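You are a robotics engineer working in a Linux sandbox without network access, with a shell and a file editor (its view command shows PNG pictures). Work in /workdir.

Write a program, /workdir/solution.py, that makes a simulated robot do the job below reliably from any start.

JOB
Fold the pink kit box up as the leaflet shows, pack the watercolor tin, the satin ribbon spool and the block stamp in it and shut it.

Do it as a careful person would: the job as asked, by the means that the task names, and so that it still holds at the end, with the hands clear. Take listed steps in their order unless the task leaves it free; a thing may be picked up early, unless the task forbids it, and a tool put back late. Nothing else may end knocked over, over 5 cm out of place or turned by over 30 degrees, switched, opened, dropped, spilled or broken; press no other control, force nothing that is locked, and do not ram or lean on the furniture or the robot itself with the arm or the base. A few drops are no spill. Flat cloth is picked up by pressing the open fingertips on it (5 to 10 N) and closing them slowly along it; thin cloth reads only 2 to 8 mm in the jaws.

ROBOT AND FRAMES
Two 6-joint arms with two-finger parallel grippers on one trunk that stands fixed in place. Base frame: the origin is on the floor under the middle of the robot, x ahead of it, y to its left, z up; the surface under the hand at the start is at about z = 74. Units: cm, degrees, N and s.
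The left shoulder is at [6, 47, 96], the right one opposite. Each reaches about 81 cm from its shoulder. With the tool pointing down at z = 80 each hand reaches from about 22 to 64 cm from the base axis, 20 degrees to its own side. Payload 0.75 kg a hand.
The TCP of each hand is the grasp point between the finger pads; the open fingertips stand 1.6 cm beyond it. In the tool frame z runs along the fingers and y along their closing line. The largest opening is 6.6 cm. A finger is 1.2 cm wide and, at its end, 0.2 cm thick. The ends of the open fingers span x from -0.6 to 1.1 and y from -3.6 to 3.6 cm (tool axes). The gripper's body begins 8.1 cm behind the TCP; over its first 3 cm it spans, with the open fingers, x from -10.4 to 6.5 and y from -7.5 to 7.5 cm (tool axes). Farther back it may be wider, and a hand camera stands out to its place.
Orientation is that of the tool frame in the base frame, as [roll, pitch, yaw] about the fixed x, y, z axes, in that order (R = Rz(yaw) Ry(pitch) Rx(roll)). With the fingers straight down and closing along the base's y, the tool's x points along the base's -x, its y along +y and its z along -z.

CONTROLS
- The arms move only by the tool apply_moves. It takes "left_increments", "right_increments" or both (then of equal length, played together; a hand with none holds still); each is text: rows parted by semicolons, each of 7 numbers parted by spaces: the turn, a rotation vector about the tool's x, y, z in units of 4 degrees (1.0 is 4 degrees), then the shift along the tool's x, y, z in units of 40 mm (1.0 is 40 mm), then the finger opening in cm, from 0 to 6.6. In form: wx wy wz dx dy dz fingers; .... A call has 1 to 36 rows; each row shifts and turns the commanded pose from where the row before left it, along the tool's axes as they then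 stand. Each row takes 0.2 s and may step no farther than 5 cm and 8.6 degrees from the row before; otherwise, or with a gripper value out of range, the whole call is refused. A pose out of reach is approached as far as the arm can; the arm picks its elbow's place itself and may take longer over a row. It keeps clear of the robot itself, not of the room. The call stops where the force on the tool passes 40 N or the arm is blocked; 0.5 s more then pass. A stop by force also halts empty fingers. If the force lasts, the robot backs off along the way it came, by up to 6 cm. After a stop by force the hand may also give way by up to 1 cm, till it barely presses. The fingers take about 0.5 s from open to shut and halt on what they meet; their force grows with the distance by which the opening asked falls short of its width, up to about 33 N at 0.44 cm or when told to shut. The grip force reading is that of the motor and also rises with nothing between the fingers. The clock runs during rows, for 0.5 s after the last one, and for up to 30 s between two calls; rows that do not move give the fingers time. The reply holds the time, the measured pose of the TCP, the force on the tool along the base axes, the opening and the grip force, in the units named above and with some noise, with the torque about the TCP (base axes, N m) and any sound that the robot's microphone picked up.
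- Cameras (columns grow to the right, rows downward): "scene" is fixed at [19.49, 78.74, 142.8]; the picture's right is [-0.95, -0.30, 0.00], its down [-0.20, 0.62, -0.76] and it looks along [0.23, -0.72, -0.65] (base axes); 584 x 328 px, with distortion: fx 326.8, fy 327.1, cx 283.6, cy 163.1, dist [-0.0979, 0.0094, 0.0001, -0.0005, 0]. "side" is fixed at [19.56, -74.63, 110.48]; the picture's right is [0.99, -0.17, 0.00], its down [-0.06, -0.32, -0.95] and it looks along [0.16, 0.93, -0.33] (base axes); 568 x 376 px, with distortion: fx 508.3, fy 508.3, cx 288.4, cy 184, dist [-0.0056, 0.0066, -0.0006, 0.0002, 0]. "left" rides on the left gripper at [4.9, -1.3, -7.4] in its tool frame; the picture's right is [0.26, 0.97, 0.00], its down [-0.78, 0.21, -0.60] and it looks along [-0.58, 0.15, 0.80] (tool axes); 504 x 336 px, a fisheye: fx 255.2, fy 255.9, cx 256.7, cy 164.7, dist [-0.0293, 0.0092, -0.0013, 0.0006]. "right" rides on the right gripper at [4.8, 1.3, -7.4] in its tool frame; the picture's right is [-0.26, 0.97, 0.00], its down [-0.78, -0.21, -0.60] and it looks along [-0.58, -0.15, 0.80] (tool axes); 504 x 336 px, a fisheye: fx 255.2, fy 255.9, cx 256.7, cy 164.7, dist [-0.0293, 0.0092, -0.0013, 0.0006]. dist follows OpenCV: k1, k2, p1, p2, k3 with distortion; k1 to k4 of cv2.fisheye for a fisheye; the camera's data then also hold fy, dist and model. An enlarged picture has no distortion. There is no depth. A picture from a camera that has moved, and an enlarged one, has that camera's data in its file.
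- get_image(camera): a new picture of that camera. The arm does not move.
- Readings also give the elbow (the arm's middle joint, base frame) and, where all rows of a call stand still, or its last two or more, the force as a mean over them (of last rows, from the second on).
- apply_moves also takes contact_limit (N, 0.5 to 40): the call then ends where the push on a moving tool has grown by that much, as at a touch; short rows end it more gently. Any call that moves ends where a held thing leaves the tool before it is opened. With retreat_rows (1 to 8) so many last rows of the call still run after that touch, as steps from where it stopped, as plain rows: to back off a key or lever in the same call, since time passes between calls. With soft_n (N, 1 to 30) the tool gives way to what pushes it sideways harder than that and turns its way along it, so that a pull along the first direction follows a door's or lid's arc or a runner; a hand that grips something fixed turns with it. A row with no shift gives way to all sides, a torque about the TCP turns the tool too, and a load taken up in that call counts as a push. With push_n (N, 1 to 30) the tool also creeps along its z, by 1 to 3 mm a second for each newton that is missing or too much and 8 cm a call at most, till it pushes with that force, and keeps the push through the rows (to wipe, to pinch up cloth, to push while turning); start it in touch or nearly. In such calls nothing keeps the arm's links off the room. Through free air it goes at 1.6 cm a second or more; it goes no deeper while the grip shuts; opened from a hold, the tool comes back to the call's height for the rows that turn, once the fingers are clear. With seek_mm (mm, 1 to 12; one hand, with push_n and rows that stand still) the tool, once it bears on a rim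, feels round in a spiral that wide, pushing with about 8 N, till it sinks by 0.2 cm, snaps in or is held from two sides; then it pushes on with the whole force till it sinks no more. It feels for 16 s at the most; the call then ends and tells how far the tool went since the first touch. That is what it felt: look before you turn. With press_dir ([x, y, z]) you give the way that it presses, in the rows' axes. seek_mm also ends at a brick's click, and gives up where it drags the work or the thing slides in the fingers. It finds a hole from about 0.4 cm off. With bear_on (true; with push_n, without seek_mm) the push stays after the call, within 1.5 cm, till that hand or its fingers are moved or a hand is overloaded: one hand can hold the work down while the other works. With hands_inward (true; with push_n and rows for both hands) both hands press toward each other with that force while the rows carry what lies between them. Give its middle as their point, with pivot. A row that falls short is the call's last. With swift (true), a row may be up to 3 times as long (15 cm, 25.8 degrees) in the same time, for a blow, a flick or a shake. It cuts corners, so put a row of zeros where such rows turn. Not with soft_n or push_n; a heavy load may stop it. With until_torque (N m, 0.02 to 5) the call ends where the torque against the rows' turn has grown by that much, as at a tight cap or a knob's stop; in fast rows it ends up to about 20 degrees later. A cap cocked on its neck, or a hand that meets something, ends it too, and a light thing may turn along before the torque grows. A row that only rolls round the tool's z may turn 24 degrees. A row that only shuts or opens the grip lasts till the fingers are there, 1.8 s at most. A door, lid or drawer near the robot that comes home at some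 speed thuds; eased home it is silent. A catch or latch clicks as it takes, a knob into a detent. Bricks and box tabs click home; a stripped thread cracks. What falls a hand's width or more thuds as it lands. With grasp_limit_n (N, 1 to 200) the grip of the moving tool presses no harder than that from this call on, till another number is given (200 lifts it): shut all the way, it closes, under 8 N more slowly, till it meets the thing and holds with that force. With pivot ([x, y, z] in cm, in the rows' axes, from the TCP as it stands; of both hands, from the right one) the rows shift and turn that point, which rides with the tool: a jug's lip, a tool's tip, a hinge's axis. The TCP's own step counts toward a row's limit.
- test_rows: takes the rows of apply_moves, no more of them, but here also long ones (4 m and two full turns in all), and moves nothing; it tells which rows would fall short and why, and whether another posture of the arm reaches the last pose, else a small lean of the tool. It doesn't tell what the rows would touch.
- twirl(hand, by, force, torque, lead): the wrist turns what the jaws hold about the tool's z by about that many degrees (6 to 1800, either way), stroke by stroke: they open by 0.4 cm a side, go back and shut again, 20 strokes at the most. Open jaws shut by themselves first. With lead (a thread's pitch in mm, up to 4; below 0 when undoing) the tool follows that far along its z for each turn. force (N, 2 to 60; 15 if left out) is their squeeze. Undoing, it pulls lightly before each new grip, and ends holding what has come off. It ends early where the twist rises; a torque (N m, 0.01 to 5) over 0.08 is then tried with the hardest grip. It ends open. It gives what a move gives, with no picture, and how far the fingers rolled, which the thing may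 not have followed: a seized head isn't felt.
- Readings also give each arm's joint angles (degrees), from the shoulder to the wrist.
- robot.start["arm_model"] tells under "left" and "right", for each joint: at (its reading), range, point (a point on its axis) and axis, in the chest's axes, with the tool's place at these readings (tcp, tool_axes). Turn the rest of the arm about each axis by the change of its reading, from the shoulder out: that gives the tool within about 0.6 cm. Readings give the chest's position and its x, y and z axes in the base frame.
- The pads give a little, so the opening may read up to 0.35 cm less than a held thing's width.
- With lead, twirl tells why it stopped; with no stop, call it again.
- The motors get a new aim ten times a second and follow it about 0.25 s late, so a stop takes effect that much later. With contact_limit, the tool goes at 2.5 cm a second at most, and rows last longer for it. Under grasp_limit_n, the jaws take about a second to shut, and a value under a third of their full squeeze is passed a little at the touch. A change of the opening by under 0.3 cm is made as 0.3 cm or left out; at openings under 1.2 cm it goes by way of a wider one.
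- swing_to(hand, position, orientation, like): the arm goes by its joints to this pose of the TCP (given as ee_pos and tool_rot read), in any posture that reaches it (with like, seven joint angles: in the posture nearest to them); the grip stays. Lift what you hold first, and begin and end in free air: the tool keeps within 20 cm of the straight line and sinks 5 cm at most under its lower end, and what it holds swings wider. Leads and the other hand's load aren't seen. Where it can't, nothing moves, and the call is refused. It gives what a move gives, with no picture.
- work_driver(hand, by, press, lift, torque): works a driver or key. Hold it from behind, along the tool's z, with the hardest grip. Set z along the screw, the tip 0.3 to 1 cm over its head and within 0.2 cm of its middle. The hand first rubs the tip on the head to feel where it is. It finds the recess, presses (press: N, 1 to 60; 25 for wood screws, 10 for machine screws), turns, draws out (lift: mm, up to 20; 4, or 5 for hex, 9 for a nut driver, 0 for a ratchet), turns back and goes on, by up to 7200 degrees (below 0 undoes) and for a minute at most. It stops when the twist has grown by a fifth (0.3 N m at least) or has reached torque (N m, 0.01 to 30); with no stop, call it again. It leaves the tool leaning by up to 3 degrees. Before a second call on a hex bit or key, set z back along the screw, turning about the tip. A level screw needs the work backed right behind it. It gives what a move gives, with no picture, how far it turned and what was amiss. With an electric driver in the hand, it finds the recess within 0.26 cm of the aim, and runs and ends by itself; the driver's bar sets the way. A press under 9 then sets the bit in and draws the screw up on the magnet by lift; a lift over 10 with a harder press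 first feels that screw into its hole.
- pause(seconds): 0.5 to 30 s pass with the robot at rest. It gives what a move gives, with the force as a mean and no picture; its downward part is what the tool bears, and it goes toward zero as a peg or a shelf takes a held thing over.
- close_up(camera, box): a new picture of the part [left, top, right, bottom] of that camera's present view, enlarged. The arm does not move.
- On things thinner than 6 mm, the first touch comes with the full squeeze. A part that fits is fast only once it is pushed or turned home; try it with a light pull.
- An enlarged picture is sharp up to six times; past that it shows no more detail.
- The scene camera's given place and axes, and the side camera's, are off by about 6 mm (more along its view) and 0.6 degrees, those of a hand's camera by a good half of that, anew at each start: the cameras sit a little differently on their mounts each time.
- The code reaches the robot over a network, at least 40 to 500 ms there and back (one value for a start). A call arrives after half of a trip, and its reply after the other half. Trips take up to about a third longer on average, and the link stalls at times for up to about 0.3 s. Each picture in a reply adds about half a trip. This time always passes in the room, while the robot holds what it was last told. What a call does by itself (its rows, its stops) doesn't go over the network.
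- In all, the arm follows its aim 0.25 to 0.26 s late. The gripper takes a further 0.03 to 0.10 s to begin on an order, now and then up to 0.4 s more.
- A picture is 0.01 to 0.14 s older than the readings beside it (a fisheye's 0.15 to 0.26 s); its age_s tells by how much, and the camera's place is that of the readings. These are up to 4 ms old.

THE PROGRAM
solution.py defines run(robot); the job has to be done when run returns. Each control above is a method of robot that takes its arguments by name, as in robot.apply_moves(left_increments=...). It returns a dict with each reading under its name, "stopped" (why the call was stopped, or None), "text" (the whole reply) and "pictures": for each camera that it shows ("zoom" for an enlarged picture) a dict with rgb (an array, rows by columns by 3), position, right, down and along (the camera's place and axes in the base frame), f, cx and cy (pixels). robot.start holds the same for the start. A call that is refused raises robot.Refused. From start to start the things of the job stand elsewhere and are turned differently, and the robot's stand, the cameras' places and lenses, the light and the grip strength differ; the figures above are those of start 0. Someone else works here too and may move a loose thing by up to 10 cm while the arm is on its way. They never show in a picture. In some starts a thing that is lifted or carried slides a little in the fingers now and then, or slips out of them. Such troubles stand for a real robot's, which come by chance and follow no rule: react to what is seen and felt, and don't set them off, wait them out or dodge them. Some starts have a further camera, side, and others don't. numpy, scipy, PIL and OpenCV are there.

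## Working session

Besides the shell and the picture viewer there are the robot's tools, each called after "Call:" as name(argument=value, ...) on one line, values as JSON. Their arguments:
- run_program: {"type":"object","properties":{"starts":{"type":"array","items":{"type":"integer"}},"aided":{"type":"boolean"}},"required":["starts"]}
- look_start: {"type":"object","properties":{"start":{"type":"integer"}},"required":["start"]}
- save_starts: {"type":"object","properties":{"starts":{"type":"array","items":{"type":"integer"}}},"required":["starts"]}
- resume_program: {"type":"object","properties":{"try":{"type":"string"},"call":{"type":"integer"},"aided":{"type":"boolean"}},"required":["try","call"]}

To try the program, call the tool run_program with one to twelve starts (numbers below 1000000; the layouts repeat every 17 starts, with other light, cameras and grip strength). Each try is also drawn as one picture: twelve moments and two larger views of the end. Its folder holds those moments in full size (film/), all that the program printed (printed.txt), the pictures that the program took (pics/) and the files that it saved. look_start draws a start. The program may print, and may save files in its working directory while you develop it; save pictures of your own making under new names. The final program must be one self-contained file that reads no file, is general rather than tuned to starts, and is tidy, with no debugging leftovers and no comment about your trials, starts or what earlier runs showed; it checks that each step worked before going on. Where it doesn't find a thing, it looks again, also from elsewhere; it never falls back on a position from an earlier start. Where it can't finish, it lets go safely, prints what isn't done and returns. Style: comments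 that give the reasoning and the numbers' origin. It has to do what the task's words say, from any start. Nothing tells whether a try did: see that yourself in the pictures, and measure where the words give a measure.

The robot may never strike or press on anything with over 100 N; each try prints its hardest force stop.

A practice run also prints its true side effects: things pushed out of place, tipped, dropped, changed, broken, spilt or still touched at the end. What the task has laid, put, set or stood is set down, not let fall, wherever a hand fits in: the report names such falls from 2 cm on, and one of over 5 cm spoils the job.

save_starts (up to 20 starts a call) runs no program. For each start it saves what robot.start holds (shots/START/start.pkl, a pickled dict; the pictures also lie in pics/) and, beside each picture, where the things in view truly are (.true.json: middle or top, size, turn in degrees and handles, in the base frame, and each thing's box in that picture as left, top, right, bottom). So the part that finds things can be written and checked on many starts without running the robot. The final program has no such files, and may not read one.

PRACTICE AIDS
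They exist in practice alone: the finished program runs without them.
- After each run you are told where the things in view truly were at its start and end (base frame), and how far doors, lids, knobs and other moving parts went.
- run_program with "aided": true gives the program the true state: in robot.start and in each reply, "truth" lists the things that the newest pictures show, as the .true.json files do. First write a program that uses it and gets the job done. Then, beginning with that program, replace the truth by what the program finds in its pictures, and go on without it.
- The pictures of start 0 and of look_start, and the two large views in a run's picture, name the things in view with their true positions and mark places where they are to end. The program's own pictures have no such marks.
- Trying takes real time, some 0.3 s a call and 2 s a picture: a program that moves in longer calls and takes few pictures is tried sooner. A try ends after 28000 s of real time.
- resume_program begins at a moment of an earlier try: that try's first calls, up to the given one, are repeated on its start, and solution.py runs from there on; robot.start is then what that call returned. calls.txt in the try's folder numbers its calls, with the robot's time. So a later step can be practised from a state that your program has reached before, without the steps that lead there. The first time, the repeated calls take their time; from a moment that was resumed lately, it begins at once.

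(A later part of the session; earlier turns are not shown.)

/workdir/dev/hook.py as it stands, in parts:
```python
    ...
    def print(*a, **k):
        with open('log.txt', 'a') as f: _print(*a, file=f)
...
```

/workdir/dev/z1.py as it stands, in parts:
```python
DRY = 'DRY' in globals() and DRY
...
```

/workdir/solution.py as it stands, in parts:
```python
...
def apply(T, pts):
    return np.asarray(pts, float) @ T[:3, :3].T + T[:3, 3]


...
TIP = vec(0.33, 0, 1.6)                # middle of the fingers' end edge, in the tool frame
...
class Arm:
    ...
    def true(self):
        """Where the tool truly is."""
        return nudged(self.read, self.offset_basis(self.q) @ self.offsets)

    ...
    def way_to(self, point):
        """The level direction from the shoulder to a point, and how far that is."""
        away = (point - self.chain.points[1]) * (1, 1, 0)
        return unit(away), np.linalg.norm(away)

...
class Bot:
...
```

```bash
cd /workdir; cat src/c_arm.py src/e_bot.py
```

```text
# ---------------------------------------------------------------- one arm: where it is, how to aim it

DOWN = np.diag([-1.0, 1.0, -1.0])      # fingers down, closing along the base's y
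TIP = vec(0.33, 0, 1.6)                # middle of the fingers' end edge, in the tool frame
WRIST = vec(0, 0, -20)                 # where the last three joints meet, in the tool frame
ARM_LENGTH = 58.0                      # shoulder to wrist, with the elbow still a little bent
OPEN = 6.6
STIFFNESS = vec(0.85, 4.0, 4.0, 1.3, 0.7, 0.18)      # N m for each degree that a joint trails: from force and lag in a press


class Trouble(Exception):
    """The job cannot go on."""


class Slipped(Trouble):
    """A carried thing has left the fingers."""


def gravity_torque(tool, points, axes):
    """N m on each joint, from rough link masses (kg); the filters scale it to the real arm."""
    masses = [(1, 0.8, 0.3 * points[1] + 0.7 * points[2]), (2, 0.32, (points[2] + points[3]) / 2),
              (3, 0.41, (points[3] + points[4]) / 2), (4, 0.12, (points[4] + points[5]) / 2),
              (5, 0.6, apply(tool, (-1.5, 0, -11)))]
    lever = np.zeros((6, 3))
    for link, m, p in masses:
        lever[:link + 1] += m * (p - points[:link + 1])
    return -0.0981 * (axes[:, 0] * lever[:, 1] - axes[:, 1] * lever[:, 0])


def lean_and_twist(R):
    """An orientation as a lean of the fingers from straight down (rotation vector) after a twist."""
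    axis = np.cross(-Z, R[:, 2])
    lean = unit(axis) * np.degrees(np.arctan2(np.linalg.norm(axis), -R[2, 2]))
    return np.r_[lean, yaw_of(from_rotvec(-lean) @ R @ DOWN.T)]


def carried(r):
    """Takes a shift and turn about a point to the shift and turn of the point r away from it."""
    K = np.eye(6)
    K[:3, 3:] = np.radians(np.cross(np.eye(3), r)).T
    return K


def nudged(T, e):
    """T shifted by e[:3] and turned by e[3:] about its own origin, in base axes."""
    return frame(from_rotvec(e[3:6]) @ T[:3, :3], T[:3, 3] + e[:3])


class Arm:
    """Two linear models stand between a wish and a command, both learnt while working.

    The true hand differs from its reading by offsets of the tool, the foot and the joints and by
    flex under weight (`offsets`, kept by the Tracker). The reading trails the command by each
    joint's friction, by sag and by what is unknown of the first command (`lag`, kept here).
    """
    # Some millimetres and 2 to 6 degrees in all, as the robot's description has it.
    OFFSET_SD = np.r_[0.4, 0.4, 0.4, 0.7, 0.7, 3.0, 0.4, 0.4, 0.4, 0.4, 0.4, 0.4,
                      0.8, 0.8, 0.8, 2.0, 2.0, 0.1, 0.2, 0.8, 0.8, 0.5]

    def __init__(self, start, side):
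        self.side, self.chain = side, Chain(start, side)
        self.offsets = np.zeros(len(self.OFFSET_SD))
        self.mount = np.eye(4)          # error of the camera's seat, in the tool frame
        self.q = self.chain.q0
        self.update(start)
        self.gap = OPEN
        # Dead bands (degrees), first command's error, sag (degrees per N m), local bias.
        self.lag = np.r_[0.09, 0.78, 0.35, 0.12, 0.18, 0.13, np.zeros(6), 0.15, 0.1, 0.55, 0.45, -0.2, np.zeros(6)]
        self.lag_cov = np.diag(np.r_[0.04, 0.12, 0.12, 0.08, 0.08, 0.06, np.zeros(6),
                                     0.04, 0.1, 0.5, 0.5, 0.7, [0.1] * 6] ** 2)
        self.touching = False
        self.restart()
        self.give_up()

    def update(self, reply):
        s = self.side
        self.read = frame(Rotation.from_euler("xyz", reply[s + "_tool_rot"], degrees=True).as_matrix(),
                          reply[s + "_ee_pos"])
        self.q = self.chain.ik(self.read, np.array(reply[s + "_joint angles"])[Chain.USED], 3)[0]
        self.opening = reply[s + "_finger_gap"]
        self.force = np.array(reply[s + "_force"], float)

    def offset_basis(self, q):
        T, J = self.chain.jacobian(q)
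        g = gravity_torque(*self.chain.links(q))
        return np.hstack([np.kron(np.eye(2), T[:3, :3]), carried(T[:3, 3] - self.chain.points[1]),
                          J[:, :5], (J * g)[:, 1:]])

    def true(self):
        """Where the tool truly is."""
        return nudged(self.read, self.offset_basis(self.q) @ self.offsets)

    def solve(self, pose, q):
        """Joint readings at which the tool truly has this pose, and the miss."""
        for _ in range(2):
            e = self.offset_basis(q) @ self.offsets
            q, miss = self.chain.ik(frame(from_rotvec(-e[3:]) @ pose[:3, :3], pose[:3, 3] - e[:3]), q)
        return q, miss

    def way_to(self, point):
        """The level direction from the shoulder to a point, and how far that is."""
        away = (point - self.chain.points[1]) * (1, 1, 0)
        return unit(away), np.linalg.norm(away)

    def in_reach(self, pose):
        """The pose, drawn level toward the shoulder as far as it is beyond the arm's length."""
        wrist = apply(pose, WRIST)
        way, far = self.way_to(wrist)
        most = np.sqrt(max(ARM_LENGTH ** 2 - (wrist[2] - self.chain.points[1, 2]) ** 2, 0))
        return shifted(pose, min(most - far, 0) * way)

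    def strain(self, pose):
        """A cost for the posture at this pose: stretched, near a joint's end, or with the wrist
        straight, where it would spin. Infinite where the pose is out of easy reach."""
        away = apply(pose, WRIST) - self.chain.points[1]
        spin, azimuth = lean_and_twist(pose[:3, :3])[3], np.degrees(np.arctan2(away[1], away[0]))
        if np.linalg.norm(away) > ARM_LENGTH or abs(spin) > 140:
            return np.inf
        s = self.chain.axes[0, 2]
        q, miss = self.chain.ik(pose, (s * azimuth, 30, 80, 0, 60, np.clip(s * (azimuth - spin), -170, 170)), 12)
        # The shoulder ends at 70 degrees and the wrist's pitch at 126; the rest keeps the arm from flipping over.
        if miss > 0.1 or not (q[1] < 68 and 12 < q[4] < 115 and abs(q[3]) < 85 and abs(q[5]) < 160):
            return np.inf
        return max(45 - q[2], 0) / 10 + max(35 - q[4], 0) / 10 + abs(q[5]) / 90

    def lag_basis(self, q, friction):
        T, J = self.chain.jacobian(q)
        g = gravity_torque(*self.chain.links(q))
        soft_inverse = np.linalg.solve(J.T @ J + 2e-3 * np.eye(6), J.T)
        return np.hstack([-np.diag(friction), soft_inverse @ carried(T[:3, 3] - self.anchor),
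                          np.diag(g)[:, 1:], np.eye(6)])

    def row(self, pose, gap, load):
        """The row that brings the tool truly to pose; commands lead by the lag and by the load."""
        q, miss = self.solve(pose, self.q_wish)
        if miss > 0.3:
            raise Trouble("the %s hand cannot reach %s" % (self.side, np.round(pose[:3, 3], 1)))
        step = q - self.q_wish
        lead = self.chain.jacobian(q)[1].T @ (load * vec(1, 1, 1, *[np.pi / 180] * 3)) * 0.573 / STIFFNESS
        self.friction = np.clip(self.friction + (step + 0.2 * (lead - self.lead)) / 0.12, -1, 1)
        self.load, self.lead = load, lead
        self.lag_cov[17:, 17:] += np.eye(6) * 0.0012 * np.abs(step).max()
        self.q_cmd = q + lead - self.lag_basis(q, self.friction) @ self.lag
        new = self.chain.fk(self.q_cmd)
        x = untwist(inv(self.cmd) @ new)
        x /= max(1.0, np.linalg.norm(x[:3]) / 4.9, np.linalg.norm(x[3:]) / 8.5)        # a row's limits
        self.cmd, self.q_wish, self.wish, self.gap = self.cmd @ twist(x), q, pose, gap
        return " ".join("%.5f" % v for v in (*x[3:] / 4, *x[:3] / 4, gap))

    def learn_lag(self):
        """After a move through free air, the lag that was left tells the model's terms."""
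        H = self.lag_basis(self.q, self.friction)
        noise = np.diag(0.07 ** 2 + ((1 - np.abs(self.friction)) * self.lag[:6]) ** 2)
        K = self.lag_cov @ H.T @ np.linalg.inv(H @ self.lag_cov @ H.T + noise)
        self.lag = self.lag + K @ (self.q - self.q_cmd - H @ self.lag)
        self.lag_cov = self.lag_cov - K @ H @ self.lag_cov

    def restart(self):
        """At the start and after a stop, the command is the one that just bears the arm where it is."""
        self.anchor = self.read[:3, 3].copy()
        self.friction = np.zeros(6)     # the side of its dead band that each joint is on, -1 to 1
        self.lag[6:12] = self.lag_cov[6:12, :] = self.lag_cov[:, 6:12] = 0
        self.lag_cov[6:12, 6:12] = np.diag([0.25, 0.25, 0.4, 0.7, 0.7, 0.4]) ** 2
        self.cmd = self.chain.fk(self.q - self.lag_basis(self.q, self.friction) @ self.lag)

    def give_up(self):
        """The wish becomes the pose where the tool is, with no load."""
        self.q_wish, self.wish = self.q.copy(), self.true()
        self.load = np.zeros(6)         # what the tool is asked to exert: N and N cm about the TCP
        self.lead = np.zeros(6)         # the joints' lead that exerts it


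# ---------------------------------------------------------------- moving

class Path:
    """Rows for one hand, 0.2 s apart: true poses, openings, and the load that the tool exerts."""

    def __init__(self, arm):
        self.arm, self.rows = arm, []
        self.pose, self.gap, self.load = arm.wish, arm.gap, arm.load

    def to(self, pose, speed=14.0, spin=35.0, push=None, at=TIP, gap=None, rows=1):
        """The tool's point `at` goes straight (cm/s, degrees/s), and ends pushing with `push` (N)."""
        a, b = (np.r_[apply(T, at), lean_and_twist(T[:3, :3])] for T in (self.pose, pose))
        n = max(int(max(np.linalg.norm((b - a)[:3]) / speed, np.linalg.norm((b - a)[3:]) / spin) / 0.2) + 1, rows)
        load = np.zeros(6) if push is None else np.r_[push, np.cross(pose[:3, :3] @ at, push)]
        gap = self.gap if gap is None else gap
        for s in np.arange(1, n + 1) / n:
            x = a + s * (b - a)         # never through a twist of 180 degrees, where the wrist ends
            T = frame(from_rotvec(x[3:6]) @ rot(Z, x[6]) @ DOWN, x[:3]) @ frame(p=-at)
            self.rows.append((T, self.gap + s * (gap - self.gap), self.load + s * (load - self.load)))
        self.pose, self.gap, self.load = pose, gap, load
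        return self

    def through(self, poses, speed=4.0, spin=30.0):
        for pose in poses:
            self.to(pose, speed, spin)
        return self

    def over(self, pose, height, gap=None):
        """Up to that height of the fingertips, across, and down to pose."""
        def raised(T):
            return self.arm.in_reach(shifted(T, max(TABLE_Z + height - apply(T, TIP)[2], 0) * Z))
        return self.to(raised(self.pose)).to(raised(pose), gap=gap).to(pose, 10)

    def by(self, shift, speed=10.0):
        return self.to(shifted(self.pose, shift), speed)

    def grip(self, gap, rows=0):
        self.gap = gap
        return self.wait(rows)

    def wait(self, rows):
        self.rows += [(self.pose, self.gap, self.load)] * rows
        return self


def tool(point, z, y, finger=0.0):
    """Tool pose with the fingers along z, closing as nearly along y as can be, and their end at point.
    finger is the place along the closing line of the fingertip that is meant (0: their middle)."""
    z = unit(z)
    y = unit(y - z * np.dot(y, z))
    R = np.column_stack([np.cross(y, z), y, z])
    return frame(R, point - R @ (TIP + finger * Y))


def hand(point, z, y, finger=0.0):
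    """As tool(), but where the 0.96 cm long end edge slants, its lower corner has the point's height."""
    T = tool(point, z, y, finger)
    return shifted(T, 0.48 * abs(T[2, 0]) * Z)


def leaning(deg, toward):
    """The fingers' direction when the hand leans from the upright toward that level direction."""
    return -np.cos(np.radians(deg)) * Z - np.sin(np.radians(deg)) * unit(toward)


def cis(deg):
    return np.cos(np.radians(deg)), np.sin(np.radians(deg))


class Bot:
    def __init__(self, robot):
        self.robot = robot
        self.arms = {side: Arm(robot.start, side) for side in ("left", "right")}
        self.left, self.right = self.arms["left"], self.arms["right"]
        self.track = Tracker(self.arms)
        self.heard = ""
        self.first = {name: View(data, name, self.arms.get(name)) for name, data in robot.start["pictures"].items()}

    def call(self, name, **arguments):
        reply = getattr(self.robot, name)(**arguments)
        self.heard += "".join(re.findall("heard:.*", reply["text"]))
        if "left_ee_pos" in reply:
            for arm in self.arms.values():
                arm.update(reply)
        return reply

    def play(self, *paths, free=True, carrying=False, **options):
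        """Runs the paths together. free: the hands end in free air, so that their lag can be learnt."""
        count = max(len(p.rows) for p in paths)
        rows = {p.arm: p.wait(count - len(p.rows)).rows for p in paths}
        for arm in rows:
            if not arm.touching:
                arm.q_wish = arm.q
        while count:
            part = math.ceil(count / math.ceil(count / 36))
            plans = {arm: copy.copy(arm) for arm in rows}       # a row out of reach must leave the arms as they are
            text = {a.side + "_increments": ";".join(plans[a].row(*row) for row in rows[a][:part]) for a in rows}
            for arm, plan in plans.items():
                vars(arm).update(vars(plan))
            reply = self.call("apply_moves", **text, **options)
            short = re.search(".*out of reach.*", reply["text"])
            why = short.group() if short else reply["stopped"]
            if why:
                for arm in self.arms.values():
                    arm.restart()
                row = re.search(r"row (\d+)", why)
                lost = row and "left the tool" in why
                if carrying or not lost:        # card that gives way in the fingers ends a call too
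                    for p in paths:
                        p.arm.give_up()
                    raise (Slipped if lost else Trouble)("a move was stopped: " + why)
                part = max(min(int(row.group(1)), count - 3), 0)
                for arm in self.arms.values():
                    if all(p.arm is not arm for p in paths):
                        rows[arm] = [None] * part + self.press_anew(arm).wait(count).rows
                    arm.q_wish, arm.lead = arm.q, np.zeros(6)
            count, rows = count - part, {arm: rest[part:] for arm, rest in rows.items()}
        for p in paths:
            p.arm.touching = not free
            if free:
                p.arm.learn_lag()
        return reply

    def press_anew(self, arm):
        """A stop takes the load off both hands; a holding one puts it on again from where it is."""
        push = arm.load[:3]
        arm.give_up()
        return Path(arm).to(arm.wish, push=push, rows=3)

    def settle(self, arm, pose=None, within=0.08, tries=4):
        """Small moves through free air until the fingertips are where they are wished."""
        pose = arm.wish if pose is None else pose
        for _ in range(tries):
            if np.linalg.norm(apply(arm.true(), TIP) - apply(pose, TIP)) < within:
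                break
            self.play(Path(arm).to(pose).wait(1))

    def picture(self, name):
        return View(self.call("get_image", camera=name)["pictures"][name], name, self.arms.get(name))

    def zoom(self, name, points):
        """An enlarged picture of a fixed camera that holds these points."""
        full = self.first[name]
        px = full.project(points)
        lo = np.clip(px.min(0) - 4, 0, (full.w - 20, full.h - 20))
        box = [float(v) for v in (*lo, *np.clip(px.max(0) + 4, lo + 19, (full.w, full.h)))]
        return View(self.call("close_up", camera=name, box=box)["pictures"]["zoom"], name)
```

```bash
cd /workdir; cat src/h_job.py; cat dev/z1.py dev/hook.py; cat go.sh
```

```text
# ---------------------------------------------------------------- the job

# Where the box lies for each part of the work: the narrow strip that both hands reach.
FOR_FOLDING = flat_pose(40, 5, TABLE_Z + HALF, 0)
FOR_PACKING = flat_pose(39.5, -3.5, TABLE_Z + HALF, 0)


class Job(Packer):
    def angle(self, name):
        return self.track.angles[name]

    def look_round(self):
        """Finds the blank, learns from it how the hands and cameras truly sit, and finds the things."""
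        for side, arm in self.arms.items():
            mount = seat_camera(arm, self.first[side])
            if mount is not None:
                arm.mount = mount
        found = self.find_box(list(self.first.values()))
        if found.share() < 0.5:
            self.rest(self.left, self.right)
            found = self.find_box([self.picture(name) for name in self.first])
        if found.share() < 0.5:
            raise Trouble("the box is not to be found")
        self.adopt(found)
        self.rest(self.left, self.right)
        self.see(self.left, self.right)
        for arm, v in ((self.left, 4), (self.right, -10)):
            for height, swing in ((16, -50), (9, 0), (12, 50)):
                if self.look_at(arm, apply(self.track.box, (0, v, 0)), height, swing):
                    self.see(arm)
            self.rest(arm)
        self.survey(SIZE)

    def calibrate(self):
        """Looks at the blank from postures like those of the work: position, fingers, closing line."""
        left = (((-4, 16, 16), (0, 0, -1), (0, 1, 0)), ((2, 14, 10), (0.3, -0.3, -1), (-1, 0.5, 0)),
                ((-6, 22, 12), (-0.3, 0.1, -1), (0, 1, 0)), ((-2, 14, 10), (0.1, -0.4, -1), (1, 0.1, 0)))
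        right = (((-6, -14, 16), (0, 0.2, -1), (0, 1, 0)), ((-4, -14, 10), (0, 0.3, -1), (1, 0.5, 0)),
                 ((0, -12, 12), (0.3, 0.5, -1), (0, 1, 0)), ((-2, -12, 10), (0.1, 0.4, -1), (-1, 0.1, 0)))
        for pair in zip(left, right):
            self.play(*[Path(arm).to(self.at(p, vec(*z), vec(*y))).wait(1)
                        for arm, (p, z, y) in zip((self.left, self.right), pair)])
            self.see(self.left, self.right)

    def lay_out(self, off=0.0, within=1.0):
        """Draws the blank to its place, or that much farther off. It takes two fingertips far apart to turn it."""
        place = shifted(FOR_FOLDING, off * X)
        for _ in range(8):
            start, goal = self.track.box, place
            cm, deg = gap_between(start, place)
            v = -3 if self.angle("front") > 5 else -12 if self.angle("inner") > 5 else -17.5     # on what is still flat
            spots = {self.left: vec(0, 21, HALF), self.right: vec(0, v, HALF)}
            if any(self.pressing(arm, apply(start, spot), apply(goal, spot)) is None for arm, spot in spots.items()):
                spots, goal = {self.left: vec(0, 5, HALF)}, shifted(start, 0.6 * (goal - start)[:3, 3])
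            self.clear_way([blend(start, goal, s) for s in np.linspace(0, 1, 7)] + [FOR_FOLDING])
            if cm < within and deg < 3.5 * within:
                return
            self.rest(*[arm for arm in self.arms.values() if arm not in spots or abs(arm.wish[1, 3]) < 15])
            self.slide(goal, spots)
            self.see(*spots)
        raise Trouble("the blank does not slide to its place")

    def bend(self, arm, name, least, move, *arguments):
        """Makes a move, and once more if need be, till its fold is seen to stay at the least angle."""
        for _ in range(2):
            before = self.angle(name)
            if before < least:
                self.tries[name] += 1
                move(arm, name, *arguments)
                self.see(arm, **{name: (min(before, 0) - 7, least + 15)})
        if self.angle(name) < least:
            raise Trouble("the fold %s does not stay" % name)

    def make_ready(self):
        self.lay_out(-1)
        self.rest(self.left, self.right)
        self.calibrate()

    def break_creases(self):
        """The far side is at the end of the left hand's reach, and the near one close to the arms' platform."""
        def pinch(arm, name, off, *how):
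            self.lay_out(off, within=1 if arm is self.left else 2.5)
            self.make_room(self.right if arm is self.left else self.left)
            self.pinch_up(arm, name, *how)
        self.bend(self.left, "sideR", 12, pinch, -1, 6, leaning(12, Y), X, 40)
        self.bend(self.left, "sideL", 12, pinch, 0.5, 4, leaning(8, Y), X, 40)
        self.bend(self.right, "inner", 12, pinch, 0.5, -1.8, leaning(18, -X), Y, 46)     # the rim takes 10 degrees

    def sides(self):
        self.lay_out()
        self.make_room(self.left)
        self.hold(self.right, (0, -5.5), 27)
        for name in ("sideR", "sideL"):
            self.bend(self.left, name, 84, self.fold_over, 4, leaning(22, Y), X, 157)
        self.make_room(self.left)
        self.let_go(self.right)

    def make_room(self, arm):
        s = 1 if arm is self.left else -1
        self.play(Path(arm).over(self.at((-2, s * 18, 14), leaning(20, s * Y), self.closing(arm)), 14))

    def front_ears(self):
        self.lay_out()
        self.make_room(self.right)
        self.hold(self.left, (0, 5), 33)
        for name in ("frontearR", "frontearL"):
            self.bend(self.right, name, 80, self.fold_ear)

    def judge_roll(self):
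        """The rolled wall is pink before pink, which leaves its three folds vague. But only a few
        states can come about: upright, sprung back after the whole roll or a part, or not rolled."""
        self.make_room(self.right)
        views, fits = self.see(self.right, front=(30, 90)), []
        for state in ((90, 72, 107), (51, 48, 66), (51, 38, 25), (43, 2, 18)):
            guess = self.track.copy()
            for name, angle in zip(("front", "rim", "inner"), state):
                guess.expect_fold(name, angle, 3)
            fits.append(guess.fitted(views))
        self.adopt(max(fits, key=Tracker.score))

    def front_wall(self):
        if not self.left.touching:
            self.lay_out(within=3)
            self.make_room(self.right)
            self.hold(self.left, (0, 5), 33)
        for name in ("sideL", "sideR", "frontearL", "frontearR", "inner"):      # the wall will hide the ears
            del self.tries[name]
        self.bend(self.right, "front", 33, lambda arm, _: self.raise_front(arm))
        for _ in range(4):
            if self.tries["roll"]:
                self.judge_roll()
            if self.angle("front") < 80:
                self.heard = ""
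                if self.angle("rim") < 20:
                    self.break_rim(self.right)
                self.roll_in(self.right)
            else:
                self.play(Path(self.right).over(self.astride(1.2, 7.5), 9, gap=3.4).to(self.astride(1.2, 1.2), 6), free=False)
            self.tries["roll"] += 1
            self.work_tabs(self.right)
            self.press_rim(self.right)
            if "click" in self.heard:
                break
        else:
            raise Trouble("the tabs do not click home")
        for name in HINGES:
            if name.startswith(("side", "front", "rim", "inner")):
                self.track.expect_fold(name, {"rim": 84, "inner": 95.5}.get(name, 90), LOCKED)
                del self.tries[name]
        self.let_go(self.left)

    def take_box(self, goal):
        if not self.right.touching:
            self.rest(self.left)
            self.hold_front(self.right)
        for _ in range(3):
            cm, deg = gap_between(self.track.box, goal)
            if cm < 0.8 and deg < 3:
                break
            self.carry(self.right, goal)
            self.see(self.left)

    def back_ears(self):
        self.take_box(FOR_FOLDING)
        for name in ("backearR", "backearL"):
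            self.bend(self.left, name, 78, self.fold_ear)

    def lift_lid(self):
        self.bend(self.left, "back", 24, lambda arm, _: self.raise_back(arm, self.right, 17.8 if self.angle("flap") < 15 else 11.5))

    def bend_lid_parts(self):
        self.take_box(FOR_FOLDING)
        self.lift_lid()
        for name in ("wingL", "wingR"):
            self.bend(self.left, name, 30, self.bend_wing)
        self.bend(self.left, "flap", 40, lambda arm, _: self.bend_flap(arm))

    def crease_wings(self):
        """A wing under 89 degrees would land on its side wall when the lid shuts, so both are measured
        from between them. The arm gives more when it pushes the near one than when it pulls the far one."""
        folds = {"wingR": 158, "wingL": 163}
        self.take_box(FOR_FOLDING)
        self.play(Path(self.right).to(self.right.wish, push=-20 * Z, rows=3), free=False)
        for name, fold in folds.items():
            self.bend(self.left, name, 85, self.fold_over, 2.1, leaning(0, Y), X, fold)
        for name in folds:
            self.track.expect_fold(name, self.angle(name), 4)
        self.look_at(self.left, apply(self.track.box, (0, 21, 0)), 12, -55)
        self.see(self.left)
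        self.note("measured", "wings", self.angle("wingR"), self.angle("wingL"))
        for name, fold in folds.items():
            if self.angle(name) < 90:
                self.fold_over(self.left, name, 2.1, leaning(0, Y), X, fold + 3)
                self.see(self.left)

    def crease_wings_anew(self):
        """The lid goes back onto the table for it."""
        self.withdraw()
        self.see(self.left, self.right, back=(22, 78), lid=(0, 42))
        self.lower_back(self.right)
        self.rest(self.right)
        self.see(self.left, self.right, back=(0, 42), lid=(0, 28))
        self.take_box(FOR_FOLDING)
        self.play(Path(self.left).over(self.at((0, 19, 6), -Z, X), 14, gap=0).by(-5.8 * Z, 4).wait(10).by(10 * Z))
        self.track.expect_fold("lid", 0, 2)
        for name in ("wingL", "wingR"):
            self.track.expect_fold(name, 82, 3)
        self.crease_wings()

    def open_for_packing(self):
        if self.angle("back") < 24:
            self.take_box(FOR_FOLDING)
            self.lift_lid()
            self.play(Path(self.left).by(10 * Z))
        self.take_box(FOR_PACKING)
        self.play(Path(self.right).to(self.right.wish, rows=2).grip(3, 3).by(7 * Z))
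        self.see(self.left, self.right)

    def fill(self):
        for name in sorted(PACKED, key=lambda name: name in self.beyond_reach):
            if name not in self.packed:
                self.pack(name)

    def shut(self):
        def ajar():
            return 180 - self.angle("back") - self.angle("lid")
        self.see(self.left, self.right)
        self.tries["lid"] += 1
        if ajar() < 15:
            self.press_lid(self.right)
        else:
            cm, deg = gap_between(self.track.box, FOR_PACKING)
            if cm > 2.5 or deg > 8 or self.angle("back") < 24:
                self.open_for_packing()
            if not self.shut_lid(self.left, self.right):
                self.crease_wings_anew()
                raise Trouble("a wing has landed on its side wall")
        self.rest(self.left, self.right)
        for name in ("back", "lid", "flap", "wingL", "wingR"):
            self.track.expect_fold(name, 90, 2)
        self.see(self.left, self.right, lid=(30, 90))
        if ajar() > 3:
            raise Trouble("the lid does not stay shut")

    def steps(self):
        return [("find the box and the things", self.look_round), ("lay the blank out", self.make_ready),
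                ("break the creases", self.break_creases),
                ("fold the sides up", self.sides), ("fold the front ears in", self.front_ears),
                ("roll the front wall in", self.front_wall), ("fold the back ears in", self.back_ears),
                ("bend the wings and the flap", self.bend_lid_parts), ("crease the wings", self.crease_wings),
                ("raise the back wall", self.open_for_packing), ("pack the things", self.fill),
                ("shut the lid", self.shut)]

    def attempt(self, step):
        """After a mishap the hands clear away, the box is measured anew, and the step goes on
        from what is seen to be done."""
        for tries in range(6):
            if (not tries or self.went_well(self.take_stock)) and self.went_well(step):
                return True
            self.withdraw()
        return False

    def take_stock(self):
        """Any fold that has been begun, or that of a move cut short, may be other than expected."""
        if self.things:
            self.see(self.left, self.right, **{name: (-49, 105) for name in HINGES if name in self.tries})


def run(robot):
    job = Job(robot)
    steps = job.steps()
    while steps and job.attempt(steps[0][1]):
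        steps.pop(0)
    print("Not done: " + "; ".join(what for what, _ in steps) if steps else "The box is packed and shut.")
DRY = 'DRY' in globals() and DRY
class Dev(Job):
    def note(self, *words):
        if DRY: return
        if words[0] == 'tip': self.tips = getattr(self, 'tips', []); t = '(%.2f %.2f)' % words[2:]; self.tips += [t] * (t not in self.tips[-1:])
        if words[0] == 'pinch': print('    ', *self.tips); self.tips = []
        if words[1] is None: return
        if words[1] == 'tabs': return wall(self, words[0]) if 'rim' in TRUTH else 0
        if SNAPS and re.search(SNAPS, '%s %s' % words[:2]):
            pts = [[u, v, z] for u in (-13, 13) for v in (-20, 14) for z in (0, 10)]
            if words[1] in ('flap', 'wingL', 'wingR', 'back'): pts = [[u, v, z] for u in (-14, 14) for v in (-9, 30) for z in (0, 18)]
            if words[1] == 'lid': pts = [[u, v, z] for u in (-10, 10) for v in (-11, 11) for z in (0, 16)]
            snap(self, CAM if CAM in self.first else 'scene', words[0], pts)
        print('   .', *words, tr())
    def withdraw(self):
        print('   TROUBLE at call', self.ncall, tr())
        for a in self.arms.values(): print('  ', a.side, 'tip', tip_in_box(self, a), 'gap', a.opening, 'F', a.force, 'q', np.round(a.q))
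        for c in self.first: snap(self, c, 'trouble')
        super().withdraw()
    def picture(self, name):
        v = super().picture(name); v.file = self.ncall, name; return v
    def zoom(self, name, points):
        v = super().zoom(name, points); v.file = self.ncall, 'zoom'; return v
    def seen(self, views, best):
        _os.makedirs('s', exist_ok=True); d = _dump(self); d['first'] = {}
        _pk.dump(([{k: x for k, x in _slim(v).items()} for v in views], d), open('s/%03d_see.pk' % self.ncall, 'wb')) if KEEP else 0
        if 'pink kit box' not in TRUTH: return print('   see[%d] %.2f' % (self.ncall, best.share()), best.box[:2, 3], round(yaw_of(best.box), 1), ' '.join('%s=%d' % (n, a) for n, a in best.angles.items() if abs(a - self.__dict__.setdefault('was', {}).get(n, 0)) > 4 and not self.was.update({n: a})))
        t = TRUTH['pink kit box']; p = best.box; e = np.r_[p[:2, 3] - t['centre'][:2], wrap(yaw_of(p) - t['yaw'])]
        bad = ['%s %.0f not %.0f' % (n, a, TRUTH[n]['now']) for n, a in best.angles.items() if n in TRUTH and 'old' not in TRUTH[n] and abs(a - TRUTH[n]['now']) > 5]
        news = tr().split('tilt')[1][3:]; jump = np.abs(e - getattr(self, 'err', e * 0)); self.err = e
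        if bad or news and KEEP or best.share() < 0.8 or max(jump[:2]) > 0.25 or jump[2] > 1.5:
            print('   see[%d] %.2f' % (self.ncall, best.share()), t['centre'][:2], t['yaw'], 'err', e, news, '!!' * bool(bad), ', '.join(bad))
    def spotted(self, name, found):
        t = TRUTH.get(name); s, p = found[0] if found else (0, None)
        e = None if p is None or t is None else np.r_[p[:2, 3] - t['centre'][:2], wrap(yaw_of(p) - t['yaw'], 180) * (name != SPOOL)]
        if s < 0.8 or e is not None and (max(abs(e[:2])) > 0.5 or abs(e[2]) > 4): print('   spot[%d] %s %.2f' % (self.ncall, name[-5:], s), e, t and t['centre'])
    def move_thing(self, arm, name, grip, width, goal):
        a = self.things[name][:2, 3]; r = super().move_thing(arm, name, grip, width, goal)
        t = TRUTH.get(name); print('   move', arm.side, name[-5:], a, 'lean %.0f' % np.degrees(np.arccos(-grip[2, 2])), '->', goal[:2, 3], round(wrap(yaw_of(goal), 180)), t and (t['centre'], t['yaw'], t['tilt']), r); return r
    def draw_near(self, arm, name):
        a = self.things[name][:2, 3]; super().draw_near(arm, name); t = TRUTH.get(name)
        print('   draw', arm.side, name[-5:], a, '->', self.things[name][:2, 3], t and (t['centre'], t['yaw']))
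if DRY:
    class Dev(Dev):
        def see(self, *a, **k): pass
        def picture(self, name): return self.first[name]
        def zoom(self, name, points): return self.first[name]
        def map_table(self, view): self.table += 1
        def spot(self, name, arm, foot): return True
        def press_rim(self, arm): super().press_rim(arm); self.heard = 'click'
        def check_grip(self, *a): pass
        def candidates(self, name, *a):
            t = TRUTH[name]; self.things[name] = flat_pose(*t['centre'][:2], 74, t['yaw']); return [(1, self.things[name])]
def run(robot):
    if FROM: b = restore(Dev, robot, *FROM)
    else: _truth(robot.start); b = Dev(robot)
    stages(b, [(f.__name__, f) for _, f in b.steps()], FROM and FROM[1], TO)


# ======== development harness ========
import pickle as _pk, os as _os, glob as _gl, time as _tm
np.set_printoptions(linewidth=200, suppress=True, precision=2)
TRUTH = {}
def wrap(deg, period=360.0): return (deg + period / 2) % period - period / 2
if 'DRY' not in globals() and 'load_all' not in globals() and _os.getcwd().startswith('/workdir/runs'):
    _print = print
    def print(*a, **k):
        with open('log.txt', 'a') as f: _print(*a, file=f)
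SHORT = {'left side': 'sideL', 'right side': 'sideR', 'left front ear': 'frontearL', 'right front ear': 'frontearR',
         'left back ear': 'backearL', 'right back ear': 'backearR', 'front wall': 'front', 'wall top': 'rim',
         'inner wall': 'inner', 'back wall': 'back', 'lid': 'lid', 'left lid wing': 'wingL', 'right lid wing': 'wingR', 'lid flap': 'flap'}
def _truth(reply):
    if reply.get('truth'):
        for t in TRUTH.values(): t['old'] = True
        for t in reply['truth']:
            n = t['name']; TRUTH[SHORT.get(n[13:], n) if n.startswith('pink kit box ') else n] = t
_said = {}
def _news(n):
    v = TRUTH[n]['now']
    if abs(v - _said.get(n, 0)) < 0.7: return False
    _said[n] = v; return True
def tr(*names):
    b = TRUTH.get('pink kit box')
    return ('box %s %s tilt %s ' % (b['centre'], b['yaw'], b['tilt']) if b else '') + ' '.join('%s=%s%s' % (n, TRUTH[n]['now'], '?' * ('old' in TRUTH[n])) for n in HINGES if n in TRUTH and _news(n))
_call = Bot.call
def _dev_call(self, name, **kw):
    r = _call(self, name, **kw); _truth(r); self.ncall = getattr(self, 'ncall', 0) + 1
    self.time = r.get('time_s', getattr(self, 'time', 0))
    for line in r.get('text', '').split('\n'):
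        if name not in ('get_image', 'close_up') and line and not re.match('left|right|chest|time_s|stop', line): print('   [%d] %s' % (self.ncall, line[:150]))
    if r.get('stopped'): print('   [%d] STOP %s' % (self.ncall, r['stopped'][:90]), r.get('left_force'), r.get('right_force'))
    return r
Bot.call = _dev_call
def _dump(b):
    d = {k: v for k, v in b.__dict__.items() if k not in ('robot', 'arms', 'left', 'right', 'track', 'first')}
    arms = {s: {k: (v.__dict__ if k == 'chain' else v) for k, v in a.__dict__.items()} for s, a in b.arms.items()}
    return dict(bot=d, arms=arms, track={k: v for k, v in b.track.__dict__.items() if k != 'arms'}, first={k: _slim(v) for k, v in b.first.items()}, truth=dict(TRUTH))
def _make(cls, d):
    o = cls.__new__(cls); o.__dict__.update(d); return o
def _slim(v):
    return {k: x for k, x in v.__dict__.items() if k not in ('pink', 'tint', 'robot', 'wood')}
def _view(name, d, b):
    v = _make(View, d); v.name = name; v.classify()
    if name in b.arms and not hasattr(v, 'basis'): a = b.arms[name]; v.read, v.basis = a.read, a.offset_basis(a.q)
    return v
def _load(cls, s, robot=None):
    b = _make(cls, s['bot']); b.robot = robot; b.heard = ''; b.__dict__.setdefault('tries', Counter()); b.__dict__.setdefault('packed', set()); b.__dict__.setdefault('beyond_reach', set())
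    b.arms = {k: _make(Arm, dict(v, chain=_make(Chain, v['chain']))) for k, v in s['arms'].items()}
    b.left, b.right = b.arms['left'], b.arms['right']
    b.track = _make(Tracker, dict(s['track'], arms=b.arms)); b.first = {k: _view(k, v, b) for k, v in s['first'].items()}
    TRUTH.update(s['truth'])
    return b
def mark(b, name):
    _pk.dump(_dump(b), open('st_%s.pkl' % name, 'wb')); print('MARK %s call %d t=%.1f' % (name, getattr(b, 'ncall', 0), getattr(b, 'time', 0)), tr())
def restore(cls, robot, run, name):
    b = _load(cls, _pk.load(open('/workdir/runs/%s/st_%s.pkl' % (run, name), 'rb')), robot); return b
def tip_in_box(b, arm, finger=0.0):
    return apply(inv(b.track.box) @ arm.true(), TIP + finger * Y)
def snap(b, name, label, pts=None):
    pts = [[u, v, z] for u in (-15, 15) for v in (-15, 15) for z in (0, 9)] if pts is None else pts
    pic = b.picture(name) if name in b.arms else b.zoom(name, apply(b.track.box, pts))
    keep(b, name, pic, label); return pic
def keep(b, name, pic, label):
    _os.makedirs('s', exist_ok=True); f = 's/%03d_%s_%s' % (getattr(b, 'ncall', 0), label, name)
    cv2.imwrite(f + '.png', pic.rgb[..., ::-1])
    d = _dump(b); d['first'] = {}
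    _pk.dump((name, _slim(pic), d), open(f + '.pkl', 'wb'))
_restore0 = restore
def restore(cls, robot, run, name):
    b = _restore0(cls, robot, run, name)
    for a in b.arms.values():
        if not hasattr(a, 'load'): a.load, a.lead = np.zeros(6), np.zeros(6)
    return b

def sync(b, picture=True):
    """Box pose and folds from the truth."""
    if 'DRY' in globals(): return
    if picture:
        late = b.track.angles['inner'] > 80
        keep(b, 'scene', b.zoom('scene', apply(b.track.box, [[u, v, z] for u in (-16, 16) for v in ((6, 34) if late else (-21, 34)) for z in (0, 16 if late else 9)])), 'sync')
    for n in HINGES:
        if n in TRUTH and 'old' not in TRUTH[n]: b.track.expect_fold(n, TRUTH[n]['now'], 0.3)
    t = TRUTH['pink kit box']; i = b.track.at['box'].start; yaw = t['yaw']
    for n in ('lid', 'inner', 'back'):
        if n in TRUTH and 'old' not in TRUTH[n]:
            d = np.array(TRUTH[n]['centre'][:2]) - t['centre'][:2]
            if np.linalg.norm(d) > 10:
                y2 = wrap(np.degrees(np.arctan2(d[1], d[0])) - 90, 180); yaw = np.clip(y2, yaw - 0.5, yaw + 0.5); break
    for k, v, sd in ((0, t['centre'][0], 0.05), (1, t['centre'][1], 0.05), (5, yaw, 0.3)): b.track.reset(i + k, v, sd)
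def stages(b, steps, first=None, last=None):
    names = [n for n, _ in steps]
    for n, f in steps[(names.index(first) + 1 if first else 0):(names.index(last) + 1 if last else None)]:
        if globals().get('DRY'): f()
        elif not b.attempt(f): return print('GAVE UP', n, tr())
        mark(b, n)
def restore_at(cls, robot, run, pkl):
    s = _pk.load(open(_gl.glob('/workdir/runs/%s/s/%s*.pkl' % (run, pkl))[0], 'rb'))[2]
    s['first'] = _pk.load(open(_gl.glob('/workdir/runs/%s/st_*.pkl' % run)[0], 'rb'))['first']
    return _load(cls, s, robot)
def wall(b, label):
    f, r, i = (TRUTH[n]['now'] for n in ('front', 'rim', 'inner'))
    tab = apply(panel_frames(dict(b.track.angles, front=f, rim=r, inner=i))['inner'], (0, -20.87, 0))
    print('   %-10s %.1f %.1f %.1f tab' % (label, f, r, i), tab[1:], 'tip', tip_in_box(b, b.right), 'gap', b.right.opening, 'Fz', b.right.force[2])
#!/bin/bash
# go.sh "devfiles" [run mark|- -] [to]: builds a staged experiment and dry-runs it (NODRY=1 skips that)
cd /workdir
if [ "$2" = "-" ] || [ -z "$2" ]; then F=None; else F="('$2', '$3')"; fi
if [ -z "$4" ]; then T=None; else T="'$4'"; fi
echo "FROM = $F; TO = $T; SNAPS = '$SNAPS'; CAM = '${CAM:-scene}'; KEEP = ${KEEP:-1}" > dev/cfg.py; ./build.sh dev/cfg.py $1 && { [ -n "$NODRY" ] || python3 dev/dry.py ${START:-7}; }
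[ "$F" != None ] && grep "MARK $3 " runs/$2/printed.txt runs/$2/log.txt -hs | cut -c1-40; true
```

```bash
cd /workdir; cat > dev/z5.py <<'EOF'
# logs high force readings with the routine that made them
import traceback as _tb
_call5 = Bot.call
def _force_call(self, name, **kw):
    r = _call5(self, name, **kw)
    if name == 'apply_moves' and not DRY:
        st = [f for f in _tb.extract_stack() if f.name not in ('_force_call', 'play', '_dev_call', 'insist', 'settle')][-1]
        for a in self.arms.values():
            if a.side + '_increments' in kw and (np.linalg.norm(a.force) > 24 or st.name == 'pinch_up' and a.side == 'right'):
                print('   F[%d] %s:%d %s %.0f' % (self.ncall, st.name, st.lineno, a.side, np.linalg.norm(a.force)), a.force, 'asked', a.load[:3], 'off', apply(a.true(), TIP) - apply(a.wish, TIP), 'cmd-q', a.q_cmd - a.q, 'far %.0f' % a.way_to(a.read[:3, 3])[1])
    return r
Bot.call = _force_call
EOF
KEEP=0 ./go.sh "dev/z1.py dev/z5.py" 2>&1 | tail -5; cat src/e_see.py
```

```text
  !! pinch:2000/pinch_up:1369 step -23.1 left row 13/26 q [ 46.  39.  98. -69.  20.  16.]
  !! pinch:2000/pinch_up:1372 step -27.2 left row 6/12 q [ 44.  35.  94. -32.  25. -21.]
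  !! bend:1985/fold_ear:1440 hands 3.0 row 57/78
  !! bend:1985/fold_over:1403 step -32.3 left row 32/35 q [ 33.  25. 121. -44.  21. -15.]
dry ok: 172 moves, 702 s


# ---------------------------------------------------------------- looking

SURE = 0.66         # a thing's print scores over 0.7 from close by; wood, box and leaflet under 0.6
MAP_LO, MAP_HI = (15, -60), (85, 40)        # the part of the base's plane that the right hand reaches


def footprint(name, pose):
    """Points round a thing's foot."""
    ring = np.array([(*cis(a), 0) for a in range(0, 360, 15)])
    if name != SPOOL:
        ring /= np.abs(ring).max(1, keepdims=True)
    return apply(pose, ring * SIZE[name] / 2)


def distance_to(name, pose, points):
    """The level distance of each point from a thing."""
    half = vec(*SIZE[name][:2]) / 2
    r = half[0] if name == SPOOL else 0
    return np.linalg.norm(np.maximum(np.abs(apply(inv(pose), points)[..., :2]) - half + r, 0), axis=-1) - r


class Watcher(Bot):
    def __init__(self, robot):
        super().__init__(robot)
        self.fixed = [name for name in self.first if name not in self.arms]
        self.things = {}
        self.table = np.zeros(np.subtract(MAP_HI, MAP_LO)[::-1])      # votes for table top, a cm a cell

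    def adopt(self, track):
        self.track = track
        for side, arm in self.arms.items():
            arm.offsets = track.x[track.at[side]].copy()

    def find_box(self, views, near=None):
        """The best fit that starts from where any one view shows the box's outline."""
        fits = [self.track.fitted(views)] if near else []
        for pose, score in (self.track.search(view, near) for view in views):
            if score > 0.35 and all(gap_between(pose, f.box)[0] > 1.5 for f in fits):
                guess = self.track.copy()
                guess.place_box(pose, 1.5, 3)
                fits.append(guess.fitted(views))
        return max(fits, key=Tracker.score, default=self.track)

    def see(self, *arms, **doubts):
        """Measures box and folds with the fixed cameras and these hands'. doubts names folds that
        may not have come out as expected, each with the range in which it may be."""
        around = np.vstack([self.track.corners() + d for d in (3 * X, -3 * X, 3 * Y, -3 * Y, 4 * Z)])
        views = [self.zoom(name, around) for name in self.fixed] + [self.picture(arm.side) for arm in arms]
        self.track.loosen()
        best = self.track.fitted(views)
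        if best.share() < 0.7:
            views += [self.picture(name) for name in self.fixed]
            best = self.find_box(views, near=40)
        prior = self.track.copy()
        for name, (lo, hi) in doubts.items():
            for angle in np.arange(lo, hi + 1, 14):
                guess = prior.copy()
                guess.place_box(best.box, 0.8, 2.5)
                guess.expect_fold(name, angle, 6)
                guess = guess.fitted(views)
                if guess.score() > best.score() + 4:
                    best = guess
            prior.expect_fold(name, best.angles[name], 5)
        self.seen(views, best)
        if best.share() < 0.5:
            raise Trouble("the box cannot be made out")
        self.adopt(best)
        return views

    def box_distance(self, point):
        """How far a point is beside or before the tray."""
        u, v, _ = apply(inv(self.track.box), point)
        return np.hypot(max(abs(u) - SIDE_U, 0), max(-WALL_V - v, 0))

    def walled_in(self, point):
        return self.track.angles["front"] > 45 and self.box_distance(point) == 0

    def look_at(self, arm, point, height=9.0, swing=0.0):
        """Brings a hand's camera to look at a point from the shoulder's side, or swing degrees round."""
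        way, _ = arm.way_to(point)
        for short, more in product((1 if self.walled_in(point) else 7, 14, 21, 28), (0, 30, -30, 60, -60)):
            sight = rot(Z, swing + more) @ way
            poses = [hand(point + height * Z - short * sight - height * np.tan(np.radians(lean)) * way,
                          leaning(lean, -way), np.cross(Z, sight)) for lean in (0, 10, 20, 30)]
            pose = min(poses, key=arm.strain)
            if arm.strain(pose) < np.inf and pose[0, 3] > 26:      # the arms' platform ends at x = 17
                self.play(Path(arm).over(pose, height + 2, gap=OPEN).wait(1))
                return True
        return False

    def rest(self, *arms):
        """Hands go up to their own sides, where their cameras still see the box."""
        paths = []
        for arm in arms:
            s = 1 if arm is self.left else -1
            pose = hand(vec(33, 3 + 26 * s, TABLE_Z + 19), leaning(10, s * Y), vec(s, 0.5, 0))
            if gap_between(arm.wish, pose)[0] > 1:
                paths.append(Path(arm).over(pose, 19, gap=OPEN).wait(1))
        if paths:
            self.play(*paths)

    def withdraw(self):
        """Both hands let go of what they touch, back away along their fingers and go to rest.
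        A holding hand goes last, since sprung card may cling to the other one's fingers."""
        def hold_on(arm):
            self.play(self.press_anew(arm), free=False)

        def back_away(arm):
            arm.give_up()
            p = Path(arm).grip(min(arm.opening + 1.5, OPEN), 3)
            self.play(p.to(arm.in_reach(p.pose @ frame(p=-7 * Z)), 6), grasp_limit_n=200)
        first, last = sorted(self.arms.values(), key=lambda arm: np.linalg.norm(arm.load))
        self.went_well(hold_on, last)
        self.went_well(back_away, first)
        self.went_well(back_away, last)
        for arm in sorted(self.arms.values(), key=lambda arm: -arm.wish[2, 3]):
            if not self.went_well(self.rest, arm):
                self.went_well(self.swing_home, arm)

    def went_well(self, action, *arguments):
        try:
            action(*arguments)
        except Exception as why:        # whatever has gone wrong, the hands must still be got clear
            print("Trouble:", why)
            return False
        return True

    def swing_home(self, arm):
        """Where no straight way leads out of a posture, the arm goes back to its first one."""
        start = self.robot.start
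        self.call("swing_to", hand=arm.side, position=start[arm.side + "_ee_pos"],
                  orientation=start[arm.side + "_tool_rot"], like=start[arm.side + "_joint angles"])
        arm.restart()
        arm.give_up()

    def nearer(self, point):
        """The hand that is to deal with a point; the other one makes room. A raised lid bars the left one."""
        arm = self.right if self.right.way_to(point)[1] < 73 or self.track.angles["back"] > 15 else self.left
        self.rest(self.left if arm is self.right else self.right)
        return arm

    def map_table(self, view):
        """Votes for what has the box's colour, or that of the wood between the hands; a wall's is paler."""
        layers = np.dstack([view.rgb, view.tint, view.robot]).astype(np.float32)
        plan, seen = view.plan(layers, self.track.camera(view)[0], frame(p=TABLE_Z * Z), MAP_LO, MAP_HI, 1)
        red, _, blue, tint, robot = np.moveaxis(plan, 2, 0)
        seen &= robot == 0
        warmth = (red - blue) / (red + blue + 1)
        y, x = np.indices(seen.shape) + np.array(MAP_LO)[::-1, None, None]
        between = seen & (tint < PINK) & (np.abs(x - 45) < 20) & (np.abs(y) < 25)
        if between.sum() > 50:
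            self.table += np.where((np.abs(warmth - np.median(warmth[between])) < 0.05) | (tint > PINK), 1, -1) * seen

    def on_table(self, points):
        """Whether these points are 2 cm or more within the table's edge. Things on it leave holes in the map."""
        top = cv2.morphologyEx(np.uint8(self.table > 0), cv2.MORPH_OPEN, np.ones((3, 3)))
        top = cv2.erode(cv2.morphologyEx(top, cv2.MORPH_CLOSE, np.ones((9, 9))), np.ones((5, 5)))
        return sample(top > 0, points[..., :2] - MAP_LO).all(-1)

    def candidates(self, name, views, foot, radius):
        """Where the views may show a thing, best first, but not on another: (score, pose)."""
        found = [m for view in views for m in find_thing(name, view, self.track.camera(view)[0], foot, radius)]
        others = [(n, T) for n, T in self.things.items() if n != name]
        found = [m for m in found if min(arm.way_to(m[1][:3, 3])[1] for arm in self.arms.values()) < 78]
        return sorted((m for m in found if all(distance_to(n, T, m[1][:3, 3]) > 0.3 for n, T in others)), key=lambda m: -m[0])

    def spot(self, name, arm, foot):
        """Takes a thing's pose from a hand's picture, if that shows it near foot."""
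        found = self.candidates(name, [self.picture(arm.side)], foot, 12)
        self.spotted(name, found)
        known = found and name in self.things and gap_between(found[0][1], self.things[name])[0] < 1.5
        if not found or found[0][0] < SURE - 0.1 * known:
            return False
        self.things[name] = found[0][1]
        return True

    def confirm(self, name, foot):
        """Looks at a place from close by, and anew if the thing shows beside it."""
        for _ in range(3):
            arm = self.nearer(foot)
            if not (self.look_at(arm, foot) and self.spot(name, arm, foot)):
                break
            foot, before = self.things[name][:3, 3], foot
            if np.linalg.norm(foot - before) < 4:
                return True
        self.things.pop(name, None)
        return False

    def survey(self, names):
        """Finds those things whose place is unknown: from high up and with the fixed cameras, then each from close by."""
        def missing():
            return [name for name in names if name not in self.things]
        middle = vec(48, -12, TABLE_Z)
        area = middle + np.array([(x, y, 0) for x in (-24, 24) for y in (-28, 28)])
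        for swing in (0, -35, 35):
            if not missing():
                break
            self.rest(self.left)
            views = []
            for x, y in ((42, -8), (60, -4), (60, -26), (42, -28)):
                if self.look_at(self.right, vec(x, y, TABLE_Z), 19, swing):
                    views.append(self.picture("right"))
                    self.map_table(views[-1])
            views += [self.zoom(name, area) for name in self.fixed] + [self.picture("left")]
            for name in missing():
                tried = []
                for score, pose in self.candidates(name, views, middle, 34):
                    if len(tried) < 4 and score > SURE - 0.1 and all(gap_between(pose, T)[0] > 6 for T in tried):
                        tried.append(pose)
                        if self.confirm(name, pose[:3, 3]):
                            break
        if missing():
            raise Trouble("the %s is not to be found" % " and the ".join(missing()))

    def locate(self, name):
        if name in self.things:
            self.confirm(name, self.things[name][:3, 3])
        self.survey([name])

    def seen(self, views, best):
        pass

    def spotted(self, name, found):
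        pass
```

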